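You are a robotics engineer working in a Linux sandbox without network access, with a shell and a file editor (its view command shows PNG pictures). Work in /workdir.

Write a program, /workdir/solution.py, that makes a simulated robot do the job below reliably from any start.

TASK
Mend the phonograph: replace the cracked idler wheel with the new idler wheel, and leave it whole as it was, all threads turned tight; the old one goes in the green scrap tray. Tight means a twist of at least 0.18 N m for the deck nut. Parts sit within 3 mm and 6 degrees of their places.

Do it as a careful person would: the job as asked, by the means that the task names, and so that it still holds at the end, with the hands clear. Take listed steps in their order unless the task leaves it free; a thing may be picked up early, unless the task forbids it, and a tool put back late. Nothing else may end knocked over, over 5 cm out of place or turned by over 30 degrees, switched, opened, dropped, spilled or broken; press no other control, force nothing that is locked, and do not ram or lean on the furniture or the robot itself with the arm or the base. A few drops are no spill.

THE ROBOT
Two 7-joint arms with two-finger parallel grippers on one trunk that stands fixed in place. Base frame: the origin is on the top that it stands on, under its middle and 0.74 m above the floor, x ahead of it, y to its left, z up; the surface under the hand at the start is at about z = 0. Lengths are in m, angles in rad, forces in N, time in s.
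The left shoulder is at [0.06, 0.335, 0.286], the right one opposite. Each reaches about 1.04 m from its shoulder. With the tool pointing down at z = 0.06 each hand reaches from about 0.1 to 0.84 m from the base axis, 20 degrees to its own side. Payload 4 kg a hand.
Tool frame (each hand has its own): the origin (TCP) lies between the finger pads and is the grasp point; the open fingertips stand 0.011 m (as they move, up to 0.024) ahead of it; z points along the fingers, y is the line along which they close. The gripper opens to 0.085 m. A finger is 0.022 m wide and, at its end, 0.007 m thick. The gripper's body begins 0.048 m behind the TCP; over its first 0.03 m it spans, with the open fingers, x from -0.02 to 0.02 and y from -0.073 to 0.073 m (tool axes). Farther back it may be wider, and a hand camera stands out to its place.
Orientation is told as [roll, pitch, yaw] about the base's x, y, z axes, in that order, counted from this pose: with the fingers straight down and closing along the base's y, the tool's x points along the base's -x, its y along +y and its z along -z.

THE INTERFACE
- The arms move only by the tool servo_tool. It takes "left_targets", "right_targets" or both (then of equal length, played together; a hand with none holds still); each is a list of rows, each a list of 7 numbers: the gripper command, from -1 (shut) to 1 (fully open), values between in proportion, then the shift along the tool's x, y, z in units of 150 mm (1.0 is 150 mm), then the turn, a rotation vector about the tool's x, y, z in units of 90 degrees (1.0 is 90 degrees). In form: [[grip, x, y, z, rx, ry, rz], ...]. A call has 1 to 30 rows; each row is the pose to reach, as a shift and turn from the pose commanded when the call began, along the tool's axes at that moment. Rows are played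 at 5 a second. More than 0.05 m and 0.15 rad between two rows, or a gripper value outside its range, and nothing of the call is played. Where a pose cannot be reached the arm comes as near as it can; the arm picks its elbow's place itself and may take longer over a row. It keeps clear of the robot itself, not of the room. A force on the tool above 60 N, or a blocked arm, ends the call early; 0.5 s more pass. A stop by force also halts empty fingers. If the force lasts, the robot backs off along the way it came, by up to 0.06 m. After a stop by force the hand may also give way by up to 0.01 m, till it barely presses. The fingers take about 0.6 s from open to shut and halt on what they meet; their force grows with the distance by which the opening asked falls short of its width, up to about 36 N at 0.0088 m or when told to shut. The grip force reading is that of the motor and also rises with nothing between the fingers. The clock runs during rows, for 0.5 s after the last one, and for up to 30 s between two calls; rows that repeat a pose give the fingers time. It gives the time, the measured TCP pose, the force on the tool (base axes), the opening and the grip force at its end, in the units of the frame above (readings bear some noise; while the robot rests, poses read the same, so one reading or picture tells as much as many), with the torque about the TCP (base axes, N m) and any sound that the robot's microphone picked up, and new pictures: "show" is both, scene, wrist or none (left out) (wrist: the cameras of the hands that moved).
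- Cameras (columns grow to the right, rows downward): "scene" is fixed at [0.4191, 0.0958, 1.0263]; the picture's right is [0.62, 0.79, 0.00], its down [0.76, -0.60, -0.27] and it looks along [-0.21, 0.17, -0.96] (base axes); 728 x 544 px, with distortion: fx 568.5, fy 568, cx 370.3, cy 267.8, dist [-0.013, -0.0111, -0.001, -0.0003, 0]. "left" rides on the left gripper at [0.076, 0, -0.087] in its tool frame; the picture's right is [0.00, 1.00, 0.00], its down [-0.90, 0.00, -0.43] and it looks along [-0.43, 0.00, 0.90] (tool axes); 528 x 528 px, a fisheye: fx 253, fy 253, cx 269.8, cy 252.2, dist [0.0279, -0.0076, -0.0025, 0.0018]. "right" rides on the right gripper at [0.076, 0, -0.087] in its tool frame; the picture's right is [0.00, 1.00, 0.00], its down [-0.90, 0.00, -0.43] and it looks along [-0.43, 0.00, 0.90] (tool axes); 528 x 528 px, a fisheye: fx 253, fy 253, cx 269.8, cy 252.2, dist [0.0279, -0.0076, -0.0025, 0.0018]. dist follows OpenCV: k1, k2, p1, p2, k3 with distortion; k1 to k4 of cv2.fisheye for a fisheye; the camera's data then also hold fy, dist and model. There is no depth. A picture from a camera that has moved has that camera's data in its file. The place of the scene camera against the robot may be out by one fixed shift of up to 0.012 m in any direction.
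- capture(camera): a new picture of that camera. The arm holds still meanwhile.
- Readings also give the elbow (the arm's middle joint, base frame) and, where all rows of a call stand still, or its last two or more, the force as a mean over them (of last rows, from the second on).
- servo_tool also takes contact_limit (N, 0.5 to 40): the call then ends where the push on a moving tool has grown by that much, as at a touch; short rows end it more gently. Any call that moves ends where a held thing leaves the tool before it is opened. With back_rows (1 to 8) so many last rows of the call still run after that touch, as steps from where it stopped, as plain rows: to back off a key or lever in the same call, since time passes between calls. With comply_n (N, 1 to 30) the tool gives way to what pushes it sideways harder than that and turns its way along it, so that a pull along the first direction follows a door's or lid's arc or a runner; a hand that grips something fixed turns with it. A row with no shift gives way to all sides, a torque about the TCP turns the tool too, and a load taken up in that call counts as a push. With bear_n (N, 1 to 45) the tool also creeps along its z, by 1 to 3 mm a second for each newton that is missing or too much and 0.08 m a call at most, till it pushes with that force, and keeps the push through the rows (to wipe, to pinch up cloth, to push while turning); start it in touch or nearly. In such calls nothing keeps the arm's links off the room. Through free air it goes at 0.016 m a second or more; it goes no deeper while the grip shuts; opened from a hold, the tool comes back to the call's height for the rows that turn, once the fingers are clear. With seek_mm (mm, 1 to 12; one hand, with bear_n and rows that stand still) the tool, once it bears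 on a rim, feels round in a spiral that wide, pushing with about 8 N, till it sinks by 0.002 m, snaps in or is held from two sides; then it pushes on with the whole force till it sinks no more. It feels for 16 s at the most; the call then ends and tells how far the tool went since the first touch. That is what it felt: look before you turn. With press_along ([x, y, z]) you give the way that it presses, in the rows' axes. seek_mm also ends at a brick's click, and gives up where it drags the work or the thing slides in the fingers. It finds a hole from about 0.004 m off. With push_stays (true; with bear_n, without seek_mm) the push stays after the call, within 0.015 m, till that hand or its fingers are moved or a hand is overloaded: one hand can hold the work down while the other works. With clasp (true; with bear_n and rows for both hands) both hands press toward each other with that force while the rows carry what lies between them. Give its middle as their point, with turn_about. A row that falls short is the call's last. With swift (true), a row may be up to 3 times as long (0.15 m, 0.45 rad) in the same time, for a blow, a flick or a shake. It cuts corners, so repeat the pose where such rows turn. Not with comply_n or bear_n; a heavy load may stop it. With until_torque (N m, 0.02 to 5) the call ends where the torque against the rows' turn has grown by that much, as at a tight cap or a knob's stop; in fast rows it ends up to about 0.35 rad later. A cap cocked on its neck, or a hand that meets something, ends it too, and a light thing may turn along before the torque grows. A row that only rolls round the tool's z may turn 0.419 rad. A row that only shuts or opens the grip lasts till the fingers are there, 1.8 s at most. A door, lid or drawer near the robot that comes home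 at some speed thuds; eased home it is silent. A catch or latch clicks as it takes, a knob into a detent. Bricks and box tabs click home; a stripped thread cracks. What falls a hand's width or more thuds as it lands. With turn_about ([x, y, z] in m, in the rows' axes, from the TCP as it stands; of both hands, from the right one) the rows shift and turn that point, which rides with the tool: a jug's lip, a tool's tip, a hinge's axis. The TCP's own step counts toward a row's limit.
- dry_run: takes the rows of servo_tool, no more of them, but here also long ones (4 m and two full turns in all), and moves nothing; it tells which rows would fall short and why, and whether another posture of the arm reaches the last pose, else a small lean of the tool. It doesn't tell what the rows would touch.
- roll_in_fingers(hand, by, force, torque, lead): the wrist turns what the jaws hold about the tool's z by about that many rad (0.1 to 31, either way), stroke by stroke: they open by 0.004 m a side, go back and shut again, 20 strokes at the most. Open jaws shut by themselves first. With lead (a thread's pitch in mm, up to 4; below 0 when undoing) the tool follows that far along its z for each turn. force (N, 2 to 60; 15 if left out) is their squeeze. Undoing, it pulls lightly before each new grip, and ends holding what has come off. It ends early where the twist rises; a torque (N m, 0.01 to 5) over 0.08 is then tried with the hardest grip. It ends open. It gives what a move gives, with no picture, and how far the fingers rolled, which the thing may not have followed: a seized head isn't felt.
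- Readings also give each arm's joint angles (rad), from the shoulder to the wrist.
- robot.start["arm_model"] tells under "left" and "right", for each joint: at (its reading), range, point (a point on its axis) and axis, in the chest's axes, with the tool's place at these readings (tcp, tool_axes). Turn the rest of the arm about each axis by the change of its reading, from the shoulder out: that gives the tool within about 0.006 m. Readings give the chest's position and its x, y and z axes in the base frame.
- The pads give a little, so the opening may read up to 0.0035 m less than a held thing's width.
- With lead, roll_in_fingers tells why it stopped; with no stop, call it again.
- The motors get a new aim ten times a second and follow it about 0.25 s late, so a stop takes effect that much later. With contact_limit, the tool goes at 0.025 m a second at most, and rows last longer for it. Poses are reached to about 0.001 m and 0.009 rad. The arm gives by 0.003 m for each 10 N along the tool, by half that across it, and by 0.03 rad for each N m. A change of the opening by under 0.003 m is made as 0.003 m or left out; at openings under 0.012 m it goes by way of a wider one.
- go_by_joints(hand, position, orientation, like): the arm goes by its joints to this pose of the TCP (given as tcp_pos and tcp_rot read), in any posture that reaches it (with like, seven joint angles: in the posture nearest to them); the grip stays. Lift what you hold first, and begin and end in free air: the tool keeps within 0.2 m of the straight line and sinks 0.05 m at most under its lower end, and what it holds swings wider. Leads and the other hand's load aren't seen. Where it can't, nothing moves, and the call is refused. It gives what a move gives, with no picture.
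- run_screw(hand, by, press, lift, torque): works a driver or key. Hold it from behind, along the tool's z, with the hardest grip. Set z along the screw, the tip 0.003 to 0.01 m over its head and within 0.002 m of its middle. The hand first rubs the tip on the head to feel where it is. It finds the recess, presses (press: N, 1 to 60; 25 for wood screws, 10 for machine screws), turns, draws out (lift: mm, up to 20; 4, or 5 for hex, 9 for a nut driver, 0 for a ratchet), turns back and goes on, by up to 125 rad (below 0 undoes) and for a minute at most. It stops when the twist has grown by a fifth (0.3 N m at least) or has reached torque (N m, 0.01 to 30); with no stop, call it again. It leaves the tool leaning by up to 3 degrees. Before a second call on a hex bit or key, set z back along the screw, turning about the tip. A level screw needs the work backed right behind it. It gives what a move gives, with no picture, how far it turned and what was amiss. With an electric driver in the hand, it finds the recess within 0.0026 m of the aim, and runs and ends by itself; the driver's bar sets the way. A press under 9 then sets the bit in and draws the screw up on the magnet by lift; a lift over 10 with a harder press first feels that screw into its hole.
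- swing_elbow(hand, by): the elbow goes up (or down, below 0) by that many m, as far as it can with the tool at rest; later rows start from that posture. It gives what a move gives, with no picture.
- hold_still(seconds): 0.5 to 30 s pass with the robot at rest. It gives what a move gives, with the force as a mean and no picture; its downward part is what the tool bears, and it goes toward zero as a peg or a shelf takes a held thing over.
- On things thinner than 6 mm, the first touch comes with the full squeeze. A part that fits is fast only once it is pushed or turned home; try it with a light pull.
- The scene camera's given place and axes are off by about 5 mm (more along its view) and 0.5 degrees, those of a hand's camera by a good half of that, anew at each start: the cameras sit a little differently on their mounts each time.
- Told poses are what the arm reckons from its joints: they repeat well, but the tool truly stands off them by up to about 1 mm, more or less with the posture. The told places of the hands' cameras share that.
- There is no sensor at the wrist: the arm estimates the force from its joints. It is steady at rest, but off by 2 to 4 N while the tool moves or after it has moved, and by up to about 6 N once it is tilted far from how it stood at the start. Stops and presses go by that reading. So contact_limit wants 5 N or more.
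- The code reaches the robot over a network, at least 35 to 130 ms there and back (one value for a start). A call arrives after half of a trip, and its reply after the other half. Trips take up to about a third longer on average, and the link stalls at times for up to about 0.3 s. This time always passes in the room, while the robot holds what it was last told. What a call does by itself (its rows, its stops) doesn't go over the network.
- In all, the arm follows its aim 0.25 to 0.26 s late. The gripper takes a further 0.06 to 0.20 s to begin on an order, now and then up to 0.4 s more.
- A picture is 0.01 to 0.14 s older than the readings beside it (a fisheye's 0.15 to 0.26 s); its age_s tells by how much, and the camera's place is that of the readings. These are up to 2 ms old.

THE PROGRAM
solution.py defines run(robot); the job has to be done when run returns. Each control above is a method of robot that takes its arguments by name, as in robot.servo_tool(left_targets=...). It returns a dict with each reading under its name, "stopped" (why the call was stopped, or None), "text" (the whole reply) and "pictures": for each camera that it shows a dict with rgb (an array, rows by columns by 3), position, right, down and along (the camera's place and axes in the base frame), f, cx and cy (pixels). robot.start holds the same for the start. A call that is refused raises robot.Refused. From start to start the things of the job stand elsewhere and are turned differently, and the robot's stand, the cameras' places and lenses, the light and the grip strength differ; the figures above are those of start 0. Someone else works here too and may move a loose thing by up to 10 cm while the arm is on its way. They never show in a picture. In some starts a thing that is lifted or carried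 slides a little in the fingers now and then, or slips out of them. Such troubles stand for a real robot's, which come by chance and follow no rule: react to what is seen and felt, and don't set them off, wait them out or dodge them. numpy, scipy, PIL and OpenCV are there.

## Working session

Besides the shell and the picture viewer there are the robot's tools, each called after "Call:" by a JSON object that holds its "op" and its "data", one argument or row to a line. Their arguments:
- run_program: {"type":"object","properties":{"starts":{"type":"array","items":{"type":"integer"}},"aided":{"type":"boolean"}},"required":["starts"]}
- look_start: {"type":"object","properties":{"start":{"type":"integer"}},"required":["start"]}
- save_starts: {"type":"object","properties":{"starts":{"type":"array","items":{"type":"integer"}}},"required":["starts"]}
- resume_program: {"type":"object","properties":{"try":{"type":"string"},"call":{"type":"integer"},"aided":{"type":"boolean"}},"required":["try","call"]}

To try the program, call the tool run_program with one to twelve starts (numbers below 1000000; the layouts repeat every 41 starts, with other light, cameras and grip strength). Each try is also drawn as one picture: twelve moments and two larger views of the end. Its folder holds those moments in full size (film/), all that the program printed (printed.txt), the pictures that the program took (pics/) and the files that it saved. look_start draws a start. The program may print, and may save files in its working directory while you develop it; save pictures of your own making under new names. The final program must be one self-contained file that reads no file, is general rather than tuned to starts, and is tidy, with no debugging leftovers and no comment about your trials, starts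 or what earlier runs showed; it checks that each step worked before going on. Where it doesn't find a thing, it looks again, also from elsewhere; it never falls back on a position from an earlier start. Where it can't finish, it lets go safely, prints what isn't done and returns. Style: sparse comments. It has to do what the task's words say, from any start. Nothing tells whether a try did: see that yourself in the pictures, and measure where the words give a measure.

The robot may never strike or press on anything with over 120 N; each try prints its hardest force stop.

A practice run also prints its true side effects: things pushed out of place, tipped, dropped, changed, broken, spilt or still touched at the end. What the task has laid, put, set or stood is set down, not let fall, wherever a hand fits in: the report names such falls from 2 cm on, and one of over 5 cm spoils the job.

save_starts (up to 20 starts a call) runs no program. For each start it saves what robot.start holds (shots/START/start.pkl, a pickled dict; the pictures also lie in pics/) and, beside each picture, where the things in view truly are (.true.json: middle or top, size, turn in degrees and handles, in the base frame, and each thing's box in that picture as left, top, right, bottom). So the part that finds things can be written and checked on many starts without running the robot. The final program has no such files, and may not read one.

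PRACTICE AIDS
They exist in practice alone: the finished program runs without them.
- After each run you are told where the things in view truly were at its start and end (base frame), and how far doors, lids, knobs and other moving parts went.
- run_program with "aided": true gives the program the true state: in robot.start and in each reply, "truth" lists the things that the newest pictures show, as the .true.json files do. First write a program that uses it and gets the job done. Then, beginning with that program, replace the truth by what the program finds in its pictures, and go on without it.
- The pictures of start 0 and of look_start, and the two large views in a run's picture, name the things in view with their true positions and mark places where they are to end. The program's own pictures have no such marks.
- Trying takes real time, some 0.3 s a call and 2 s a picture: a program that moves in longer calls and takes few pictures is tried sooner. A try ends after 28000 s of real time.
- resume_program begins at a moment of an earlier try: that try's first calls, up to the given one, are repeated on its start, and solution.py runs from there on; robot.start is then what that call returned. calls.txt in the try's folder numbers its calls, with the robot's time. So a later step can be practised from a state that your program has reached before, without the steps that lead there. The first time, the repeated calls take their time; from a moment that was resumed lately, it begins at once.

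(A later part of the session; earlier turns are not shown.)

View /workdir/pics/a.png

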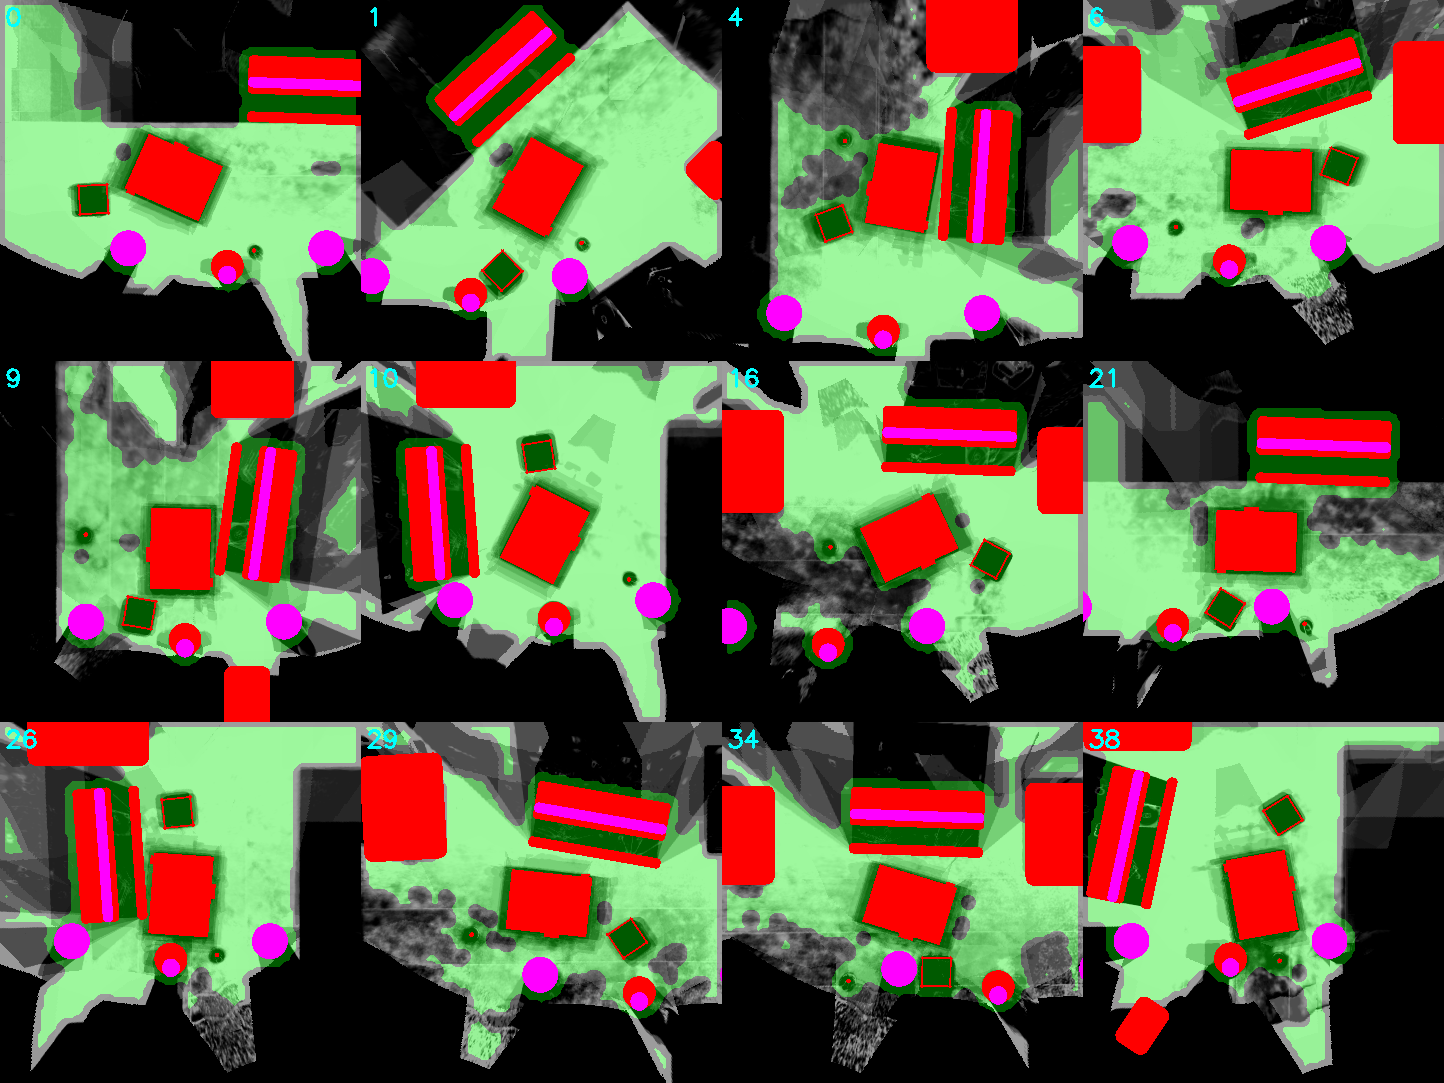

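```bash
cd /workdir; ls; ls src dev; wc -l src/*; cat src/a_head.py src/b_arm.py
```

```text
dev
lay.py
pics
runs
shots
solution.py
src
start0
tab.py
dev:
base.py
e1.py
e10.py
e11.py
e12.py
e2.py
e3.py
e4.py
e5.py
e6.py
e7.py
e8.py
e9.py
kin.py
lib.py
m3.pkl
mounts.pkl
reg.py
t1.py
t2.py
t3.py
t4.py
t5.py
t6.py
v1.py
v2.py
v3.py
v4.py
v5.py
v6.py
v7.py
vis.py
world.py

src:
a_head.py
b_arm.py
c_vision.py
d_things.py
e_bench.py
f_plan.py
   55 src/a_head.py
   44 src/b_arm.py
  235 src/c_vision.py
  109 src/d_things.py
  174 src/e_bench.py
  166 src/f_plan.py
  783 total
"""Replaces the idler wheel of a phonograph: strips it, swaps the wheel and builds it up again."""
from dataclasses import dataclass, field

import cv2
import numpy as np
from scipy import ndimage
from scipy.optimize import least_squares
from scipy.spatial.transform import Rotation

UP = np.array([0.0, 0.0, 1.0])
FLIP = np.diag([-1.0, 1.0, -1.0])
HANDS = ("left", "right")


class Trouble(Exception):
    """A step that could not be done."""


def wrap(angle):
    return (angle + np.pi) % (2 * np.pi) - np.pi


def ramp(value, low, high):
    return np.clip((value - low) / (high - low), 0, 1)


def turn(axis, angle):
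    angle = np.asarray(angle, float)
    c, s = np.cos(angle), np.sin(angle)
    i, j = (axis + 1) % 3, (axis + 2) % 3
    m = np.zeros(angle.shape + (3, 3))
    m[..., axis, axis] = 1
    m[..., i, i], m[..., i, j], m[..., j, i], m[..., j, j] = c, -s, s, c
    return m


def carry(pose, points):
    """Takes points from the frame of a pose [x, y, z, yaw] to the base frame."""
    return pose[:3] + np.asarray(points, float) @ turn(2, pose[3]).T


def lattice(*axes):
    return np.stack(np.meshgrid(*axes, indexing="ij"), -1).reshape(-1, len(axes))


def hoop(radius, z, count=12):
    angle = np.arange(count) * 2 * np.pi / count
    return np.stack([radius * np.cos(angle), radius * np.sin(angle), np.full(count, z)], 1)


def frame(half_x, half_y, z, count=5):
    share = np.linspace(-0.85, 0.85, count)
    return np.vstack([lattice(share * half_x, [-half_y, half_y], [z]), lattice([-half_x, half_x], share * half_y, [z])])


# ---------------------------------------------------------------- arm and hand

SHOULDER = {"left": np.array([0.06, 0.33, 0.286]), "right": np.array([0.06, -0.33, 0.286])}
UPPER_ARM, FOREARM, WRIST = 0.4208, 0.3143, 0.3095
JOINT_SIGN = {"left": np.array([-1, 1, 1, 1, 1, 1, 1]), "right": np.array([1, 1, -1, 1, -1, 1, -1])}
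FULL_OPENING = 0.085


def forward(hand, joints):
    """TCP, tool axes, elbow and wrist for these joint angles."""
    q = np.asarray(joints, float) * JOINT_SIGN[hand]
    r = turn(2, q[..., 0]) @ turn(1, q[..., 1])
    elbow = SHOULDER[hand] + UPPER_ARM * r[..., 2]
    r = r @ turn(2, q[..., 2]) @ turn(1, q[..., 3])
    wrist = elbow + FOREARM * r[..., 2]
    r = r @ turn(2, q[..., 4]) @ turn(1, q[..., 5]) @ turn(2, q[..., 6] + np.pi)
    return wrist + WRIST * r[..., 2], r, elbow, wrist


def inverse(hand, pos, rot):
    """Joint angles of the posture with the highest elbow."""
    d = pos - WRIST * rot[..., 2] - SHOULDER[hand]
    span = np.linalg.norm(d, axis=-1)
    azimuth = np.arctan2(d[..., 1], d[..., 0])
    bend = np.arccos(np.clip((span**2 - UPPER_ARM**2 - FOREARM**2) / (2 * UPPER_ARM * FOREARM), -1, 1))
    lift = np.arccos(d[..., 2] / span) - np.arctan2(FOREARM * np.sin(bend), UPPER_ARM + FOREARM * np.cos(bend))
    m = np.swapaxes(turn(2, azimuth) @ turn(1, lift + bend), -1, -2) @ rot @ turn(2, np.pi)
    q5 = np.arctan2(m[..., 1, 2], m[..., 0, 2])
    q6 = np.arccos(np.clip(m[..., 2, 2], -1, 1))
    m = np.swapaxes(turn(2, q5) @ turn(1, q6), -1, -2) @ m
    q7 = np.arctan2(m[..., 1, 0], m[..., 0, 0])
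    return np.stack([azimuth, lift, 0 * lift, bend, q5, q6, q7], -1) * JOINT_SIGN[hand]


def tool_axes(yaw, lean):
    """Fingers down, turned about the vertical by yaw and leant about their closing line."""
    return turn(2, yaw) @ FLIP @ turn(1, lean)


def fingertip(opening):
    """How far the fingertips stand ahead of the TCP."""
    return np.sqrt(0.0571**2 - (opening / 2 - 0.005) ** 2) - 0.0325
```

```bash
cd /workdir; cat src/c_vision.py src/d_things.py
```

```text
# ---------------------------------------------------------------- pictures


class View:
    """A picture with its camera. The mount is a shift and a turn that correct the camera's told place."""

    def __init__(self, picture, mount=None):
        self.lens = picture
        self.rgb = picture["rgb"].astype(np.float32)
        axes = np.stack([picture[key] for key in ("right", "down", "along")], 1)
        self.told = np.asarray(picture["position"], float), Rotation.from_matrix(axes).as_matrix()
        self.mount = np.zeros(6) if mount is None else mount
        self.fisheye = picture.get("model") == "fisheye"
        self.free = np.zeros(self.rgb.shape[:2], np.uint8)
        self.free[4:-4, 4:-4] = 1
        if self.fisheye:
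            v, u = np.indices(self.free.shape)
            self.free[np.hypot(u - picture["cx"], v - picture["cy"]) > 1.04 * picture["f"]] = 0
        self.tones = None

    def camera(self, mount=None):
        mount = self.mount if mount is None else mount
        position, axes = self.told
        return position + axes @ mount[:3], axes @ Rotation.from_rotvec(mount[3:]).as_matrix()

    def project(self, points, mount=None):
        position, axes = self.camera(mount)
        x, y, z = np.moveaxis((points - position) @ axes, -1, 0)
        lens = self.lens
        k = lens.get("dist", np.zeros(5))
        if self.fisheye:
            r = np.hypot(x, y) + 1e-12
            t = np.minimum(np.arctan2(r, z), 1.6)
            gain = t * np.polyval([*k[3::-1], 1], t * t) / r
            u, v = x * gain, y * gain
        else:
            a, b = (np.clip(w / np.maximum(z, 1e-6), -1, 1) for w in (x, y))
            r2 = a * a + b * b
            gain = np.polyval([k[4], k[1], k[0], 1], r2)
            u = a * gain + 2 * k[2] * a * b + k[3] * (r2 + 2 * a * a)
            v = b * gain + k[2] * (r2 + 2 * b * b) + 2 * k[3] * a * b
        return np.stack([lens["f"] * u + lens["cx"], lens.get("fy", lens["f"]) * v + lens["cy"]], -1)

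    def hide(self, points, margin=4):
        hull = cv2.convexHull(np.round(self.project(points)).astype(np.int32))
        cv2.fillConvexPoly(self.free, hull, 0)
        cv2.polylines(self.free, [hull], True, 0, 2 * margin)

    def hide_hand(self, pos, rot, opening):
        tip, inner = fingertip(opening), opening / 2
        pad = lattice([-0.011, 0.011], [inner, inner + 0.008], [tip, tip - 0.038])
        link = np.vstack([lattice([-0.014, 0.014], [inner, inner + 0.017], [tip - 0.031]),
                          lattice([-0.02, 0.02], [inner + 0.008, inner + 0.032], [tip - 0.046]),
                          lattice([-0.02, 0.02], [0.0, 0.07], [-0.07])])
        for shape in (pad, link):
            for side in (1, -1):
                self.hide(pos + shape * [1, side, 1] @ rot.T)
        self.free[int(self.project(pos + rot @ [-0.02, 0, -0.045])[1]):] = 0

    @staticmethod
    def read(image, pixels, order=cv2.INTER_LINEAR):
        flat = pixels.reshape(-1, pixels.shape[-2], 2).astype(np.float32)
        return cv2.remap(image, flat, None, order).reshape(pixels.shape[:-1] + image.shape[2:])

    def sees(self, pixels):
        return self.read(self.free, pixels, cv2.INTER_NEAREST) > 0

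    def tone(self, name):
        """How much each pixel is of this colour, from 0 to 1. The table's wood sets the white and the light."""
        if self.tones is None:
            red, light, blue = np.moveaxis(np.log(cv2.GaussianBlur(self.rgb, (0, 0), 0.6) + 4), -1, 0)
            warmth, tint = red - blue, 2 * light - red - blue
            table = self.project(lattice(np.linspace(0, 0.65, 66), np.linspace(-0.6, 0.6, 121), [0.0]))
            w, t, g = (self.read(m, table)[self.sees(table)] for m in (warmth, tint, light))
            woody = (w > 0.2) & (w < 0.8) & (abs(t - 0.03) < 0.13)
            if woody.sum() > 30:
                woody &= w > np.percentile(w[woody], 80) - 0.12
                usual = [np.median(m[woody]) for m in (w, t, g)]
            else:
                usual = [0.45, 0.03, 4.9]
            warmth, tint, light = warmth - usual[0], tint - usual[1], light - usual[2]
            untinted = ramp(abs(tint), 0.25, 0.12)
            plain = ramp(warmth, -0.12, -0.24) * untinted
            self.tones = {
                "wood": ramp(warmth, -0.22, -0.12) * ramp(warmth, 0.45, 0.3) * ramp(abs(tint), 0.16, 0.09),
                "table": ramp(warmth, -0.15, -0.07) * ramp(warmth, 0.4, 0.25) * ramp(abs(tint), 0.16, 0.09),
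                "plain": plain,
                "pale": plain * ramp(light, -0.05, 0.25),
                "dark": ramp(light, -0.1, -0.5) * ramp(warmth, 0.0, -0.15),
                "red": ramp(tint, -0.2, -0.4) * ramp(warmth, -0.1, 0.1),
                "green": ramp(tint, 0.3, 0.6) * ramp(warmth, -0.05, -0.25),
                "yellow": ramp(tint, 0.1, 0.25) * ramp(warmth, -0.2, 0.0),
                "blue": ramp(warmth, -0.75, -1.0),
            }
        if name.startswith("not "):
            return 1 - self.tones[name[4:]]
        return self.tones[name]


def top_view(views, tone, points, unseen):
    """The mean tone at these points, over the views that show them."""
    total, count = 0.05 * unseen, 0.05
    for view in views:
        pixels = view.project(points)
        seen = view.sees(pixels)
        total, count = total + seen * view.read(view.tone(tone), pixels), count + seen
    return (total / count).astype(np.float32)


def floor_grid(centre, cells, step):
    axis = np.arange(-cells, cells + 1) * step
    return (lattice(axis, axis, [0.0]) + [*centre[:2], 0]).reshape(len(axis), len(axis), 3)


def sweep(views, pattern, centre, reach, step, yaws=(0.0,), allowed=None):
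    """The pose on the table at which the pattern's points best show their tones, and its score from 0 to 1."""
    inner = int(reach / step)
    rim = int(max(np.hypot(*points[:, :2].T).max() for _, points in pattern) / step) + 2
    grid = floor_grid(centre, inner + rim, step)
    maps = {(tone, z): top_view(views, tone, grid + z * UP, 0.4) for tone, points in pattern for z in set(points[:, 2])}
    size = 2 * inner + 1
    places = grid[rim:-rim, rim:-rim]
    best = None, 0.0
    for yaw in yaws:
        score = 1.0 if allowed is None else allowed(places, yaw)
        for tone, points in pattern:
            cells = np.round(points @ turn(2, yaw).T / step).astype(int) + rim
            score = score * sum(maps[tone, z][i:i + size, j:j + size] for (i, j, _), z in zip(cells, points[:, 2])) / len(points)
        peak = np.unravel_index(np.argmax(score), score.shape)
        value = score[peak] ** (1 / len(pattern))
        if value > best[1]:
            plateau = (score > 0.97 * score[peak]) & (np.linalg.norm(places - places[peak], axis=-1) < 6 * step)
            best = np.array([*places[plateau].mean(0), yaw]), value
    return best


# An edge is a row of: x, y, outward normal (2), its height where that side faces the camera and
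# where it faces away (NaN: not to be seen), and the colour step from outside to inside (3).
LIGHTER = np.array([0.3, 0.65, 0.7])
DARKER = -np.full(3, 0.58)
GREYER = np.array([-0.85, -0.2, 0.45])
PALER = np.array([-0.3, 0.45, 0.85])
YELLOWER = np.array([0.4, 0.4, -0.8])
REDDER = np.array([0.5, -0.8, -0.3])


def circle(radius, near, far, step, centre=(0.0, 0.0)):
    normals = hoop(1.0, 0.0, int(np.clip(radius * 2500, 16, 90)))[:, :2]
    return np.hstack([centre + radius * normals, normals, np.tile([near, far, *step], (len(normals), 1))])


def rectangle(x_range, y_range, near, far, step):
    rows = []
    for axis, (own, other) in enumerate([(x_range, y_range), (y_range, x_range)]):
        for level, sign in zip(own, (-1, 1)):
            for along in np.linspace(other[0] + 0.006, other[1] - 0.006, 36):
                rows.append([*np.roll([level, along], axis), *np.roll([sign, 0], axis), near, far, *step])
    return np.array(rows)


def facing(view, edges, pose, mount=None):
    """The edge points that this view shows: local place, normal in the picture and colour step."""
    eye = (view.camera(mount)[0] - pose[:3]) @ turn(2, pose[3])
    near = np.sum(edges[:, 2:4] * (eye[:2] - edges[:, :2]), 1) > 0
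    points = np.c_[edges[:, :2], np.where(near, edges[:, 4], edges[:, 5])]
    keep = ~np.isnan(points[:, 2])
    points, edges = points[keep], edges[keep]
    pixels = view.project(carry(pose, points), mount)
    along = view.project(carry(pose, points + 1e-4 * np.c_[-edges[:, 3], edges[:, 2], 0 * points[:, 2]]), mount) - pixels
    normals = along[:, ::-1] * [-1, 1] / np.linalg.norm(along, axis=1, keepdims=True)
    keep = view.sees(pixels)
    return points[keep], normals[keep], edges[keep, 6:]


def snap(view, edges, pose, reach, step, turns=(0.0,)):
    """The pose nearby at which the edges meet the most contrast."""
    points, normals, steps = facing(view, edges, pose)
    if len(points) < 8:
        return pose
    smooth = cv2.GaussianBlur(view.rgb, (0, 0), 1.0)
    slopes = [cv2.Sobel(smooth, cv2.CV_32F, *way, scale=0.125) * view.free[..., None] for way in ((1, 0), (0, 1))]
    shifts = floor_grid((0, 0), int(reach / step), step).reshape(-1, 3)
    scores = []
    for angle in turns:
        pixels = view.project(carry(pose + [0, 0, 0, angle], points) + shifts[:, None])
        slope = sum(view.read(slopes[i], pixels) * normals[:, i, None] for i in (0, 1))
        scores.append(np.tanh(-np.sum(slope * steps, -1) / 12).mean(1))
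    i, j = np.unravel_index(np.argmax(scores), (len(turns), len(shifts)))
    return pose + [*shifts[j], turns[i]]


def match(view, edges, pose, mount, span):
    """For each edge point: where the picture shows it, searched along its normal, and how clearly."""
    points, normals, steps = facing(view, edges, pose, mount)
    if len(points) == 0:
        return points, normals, np.zeros((0, 2)), np.zeros(0)
    pixels = view.project(carry(pose, points), mount)
    offsets = np.arange(-span - 2, span + 2.01, 0.25)
    profile = np.sum(view.read(view.rgb, pixels[:, None] + offsets[:, None] * normals[:, None]) * steps[:, None], -1)
    slope = -4 * ndimage.gaussian_filter1d(profile, 2.5, axis=1, order=1, mode="nearest")
    peak = 8 + np.argmax((slope * np.exp(-0.5 * (offsets / span) ** 2))[:, 8:-8], 1)
    window = np.clip(slope - 0.4 * slope[np.arange(len(peak)), peak, None], 0, None)
    window *= abs(np.arange(len(offsets)) - peak[:, None]) <= 7
    shift = window @ offsets / (window.sum(1) + 1e-9)
    found = pixels + shift[:, None] * normals
    return points, normals, found, ramp(slope[np.arange(len(peak)), peak], 2, 10) * view.sees(found)


def refine(views, edges, pose, pose_spread, mount_spread=None, spans=(3, 2, 1.5)):
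    """Fits the pose, and the camera's mount if asked. Also gives the share of edge points that agree."""
    spread = np.r_[pose_spread, np.zeros(6) if mount_spread is None else mount_spread]
    loose = spread > 0
    prior = np.r_[pose, views[0].mount]
    state = prior.copy()

    def unpack(values):
        full = prior.copy()
        full[loose] += values * spread[loose]
        return full

    def misses(full):
        return np.concatenate([np.sum((view.project(carry(full[:4], points), full[4:]) - found) * normals, 1)
                               for view, (points, normals, found, _) in zip(views, matches)])

    for span in spans:
        matches = [match(view, edges, state[:4], state[4:], span) for view in views]
        clarity = np.concatenate([m[3] for m in matches])
        if clarity.sum() < 6:
            return pose, views[0].mount, 0.0
        fit = least_squares(lambda v: np.r_[misses(unpack(v)) * clarity, 0.7 * v], (state - prior)[loose] / spread[loose],
                            loss="soft_l1" if span > 2 else "cauchy", f_scale=0.5, max_nfev=20)
        state = unpack(fit.x)
    return state[:4], state[4:], float(np.mean((abs(misses(state)) < 1.0) & (clarity > 0.2)))


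# ---------------------------------------------------------------- the things
# The case's frame lies on the table under the spindle, with x toward the tonearm.

HIDDEN = np.nan
ORIGIN = np.zeros(4)
ALL_YAWS = np.radians(np.arange(-180, 180, 4))
STUDS = [(-0.087, 0.077), (0.087, -0.077)]
PIN = (0.053, 0.0)
TRAY_FLOOR = 0.004
PITCH, THREAD = 0.001, 0.006
STUD_HEIGHT = 0.0165


def sheet(across, up):
    """Points on the leaflet's sloping page; up runs from 0 at its foot to 1 at its top."""
    return np.array([[x, -0.0965 + 0.16 * s, round(0.265 * s, 3)] for x, s in lattice(across, up)])


CASE_PATTERN = [
    ("red", lattice([0.113, 0.12, 0.153], np.linspace(-0.09, 0.09, 7), [0.055])),
    ("plain", lattice(np.linspace(-0.085, 0.075, 5), np.linspace(-0.075, 0.075, 4), [0.06])),
    ("not plain", frame(0.116, 0.106, 0.06)),
    ("not red", lattice([0.175], np.linspace(-0.09, 0.09, 5), [0.0])),
]
TRAY_PATTERN = [("green", frame(0.044, 0.044, 0.02)), ("not green", frame(0.058, 0.058, 0.02))]
LEAFLET_PATTERN = [
    ("pale", sheet([-0.2, 0.2], [0.04, 0.25, 0.5, 0.75, 0.96])),
    ("plain", sheet(np.linspace(-0.18, 0.18, 7), [0.04, 0.96])),
    ("not wood", sheet(np.linspace(-0.16, 0.16, 5), [0.25, 0.5, 0.75])),
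    ("not plain", np.vstack([sheet([-0.23, 0.23], [0.25, 0.5, 0.75, 0.96]), sheet(np.linspace(-0.18, 0.18, 5), [-0.05, 1.06])])),
]
CASE_OUTSIDE = rectangle((-0.11, 0.16), (-0.1, 0.1), 0.0, 0.053, REDDER)
CASE_INSIDE = rectangle((-0.0986, 0.0986), (-0.0888, 0.0888), 0.055, 0.0212, LIGHTER)


@dataclass(eq=False)
class Part:
    name: str
    seat: tuple             # its foot in the case's frame
    radius: float
    slab: float             # height of its widest piece
    height: float
    width: float            # across the place where it is gripped
    hold: float             # the fingertips above its foot
    entry: float            # height above the seat at which it meets its pin
    edges: np.ndarray       # those that show where it lies loose
    seated_edges: np.ndarray
    pattern: list
    fastening: str = "none"
    half: tuple = (0.0, 0.0)
    pose: np.ndarray = None
    seated: bool = True
    berth: np.ndarray = None
    undone: float = 0.0
    failed: list = field(default_factory=list)

    @property
    def is_plate(self):
        return self.half[0] > 0

    @property
    def opening(self):
        return self.width + 0.014

    def outline(self):
        return frame(*self.half, 0.0, 9) * 1.04 if self.is_plate else hoop(self.radius, 0.0, 20)


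def make_parts():
    none = np.zeros((0, 9))
    cap = circle(0.0144, 0.0, 0.0122, GREYER)
    ring = np.vstack([circle(0.019, 0.0, 0.016, YELLOWER), circle(0.0123, 0.016, 0.016, DARKER)])
    mat = circle(0.0808, 0.0158, 0.0158, DARKER)
    platter = np.vstack([mat, circle(0.0121, 0.034, 0.034, LIGHTER), circle(0.0038, 0.034, 0.034, DARKER)])
    nut = np.vstack([circle(0.0123, 0.0048, 0.015, YELLOWER), circle(0.0031, 0.015, 0.015, DARKER)])
    plate = rectangle((-0.105, 0.105), (-0.095, 0.095), 0.0, 0.004, LIGHTER)
    deck = np.vstack([plate, circle(0.0046, 0.0175, 0.0175, DARKER)])
    keeper = circle(0.0078, 0.0, 0.01, PALER)
    disc = circle(0.0168, 0.0068, 0.0068, LIGHTER)
    hub = np.vstack([disc, circle(0.0078, 0.0068, 0.018, YELLOWER), circle(0.0032, 0.018, 0.018, DARKER)])

    def spot(tone, radius, z, clear):
        return [(tone, hoop(radius, z)), ("wood", hoop(clear, 0.0))]

    wheel = dict(seat=(*PIN, 0.025), radius=0.024, slab=0.007, height=0.018, width=0.0156, hold=0.0095, entry=0.0246,
                 seated_edges=disc)
    parts = [
        Part("spindle cap", (0, 0, 0.096), 0.0145, 0.015, 0.015, 0.0284, 0.002, 0.0095, cap, none,
             spot("plain", 0.009, 0.008, 0.028), "snap"),
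        Part("adaptor ring", (0, 0, 0.078), 0.019, 0.016, 0.016, 0.0373, 0.003, 0.018, ring,
             circle(0.019, 0.0, HIDDEN, YELLOWER), spot("yellow", 0.016, 0.016, 0.036)),
        Part("platter", (0, 0, 0.062), 0.085, 0.016, 0.034, 0.0238, 0.018, 0.0435, platter, mat,
             spot("plain", 0.072, 0.016, 0.102)),
        *(Part(name, (*stud, 0.059), 0.013, 0.015, 0.015, 0.025, 0.003, 0.012, nut, nut,
               spot("yellow", 0.008, 0.012, 0.026), "thread") for name, stud in zip(("rear nut", "front nut"), STUDS)),
        Part("deck plate", (0, 0, 0.055), 0.0, 0.004, 0.018, 0.0352, 0.006, 0.0505, deck, plate,
             [("not wood", frame(0.097, 0.087, 0.004)), ("pale", hoop(0.05, 0.004)), ("wood", frame(0.114, 0.104, 0.004))],
             half=(0.105, 0.095)),
        Part("keeper cap", (*PIN, 0.0435), 0.008, 0.01, 0.01, 0.0158, 0.002, 0.006, keeper, none,
             spot("pale", 0.004, 0.009, 0.017), "snap"),
        Part("old wheel", edges=hub, **wheel,
             pattern=[("pale", hoop(0.013, 0.007)), ("yellow", hoop(0.005, 0.014)), ("not plain", hoop(0.021, 0.007))]),
        Part("new wheel", edges=np.vstack([hub, circle(0.0238, 0.0, 0.007, GREYER)]), seated=False, **wheel,
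             pattern=[("dark", hoop(0.0205, 0.007)), ("pale", hoop(0.013, 0.007)), ("yellow", hoop(0.003, 0.012)),
                      ("wood", hoop(0.036, 0.0))]),
    ]
    return {part.name: part for part in parts}
```

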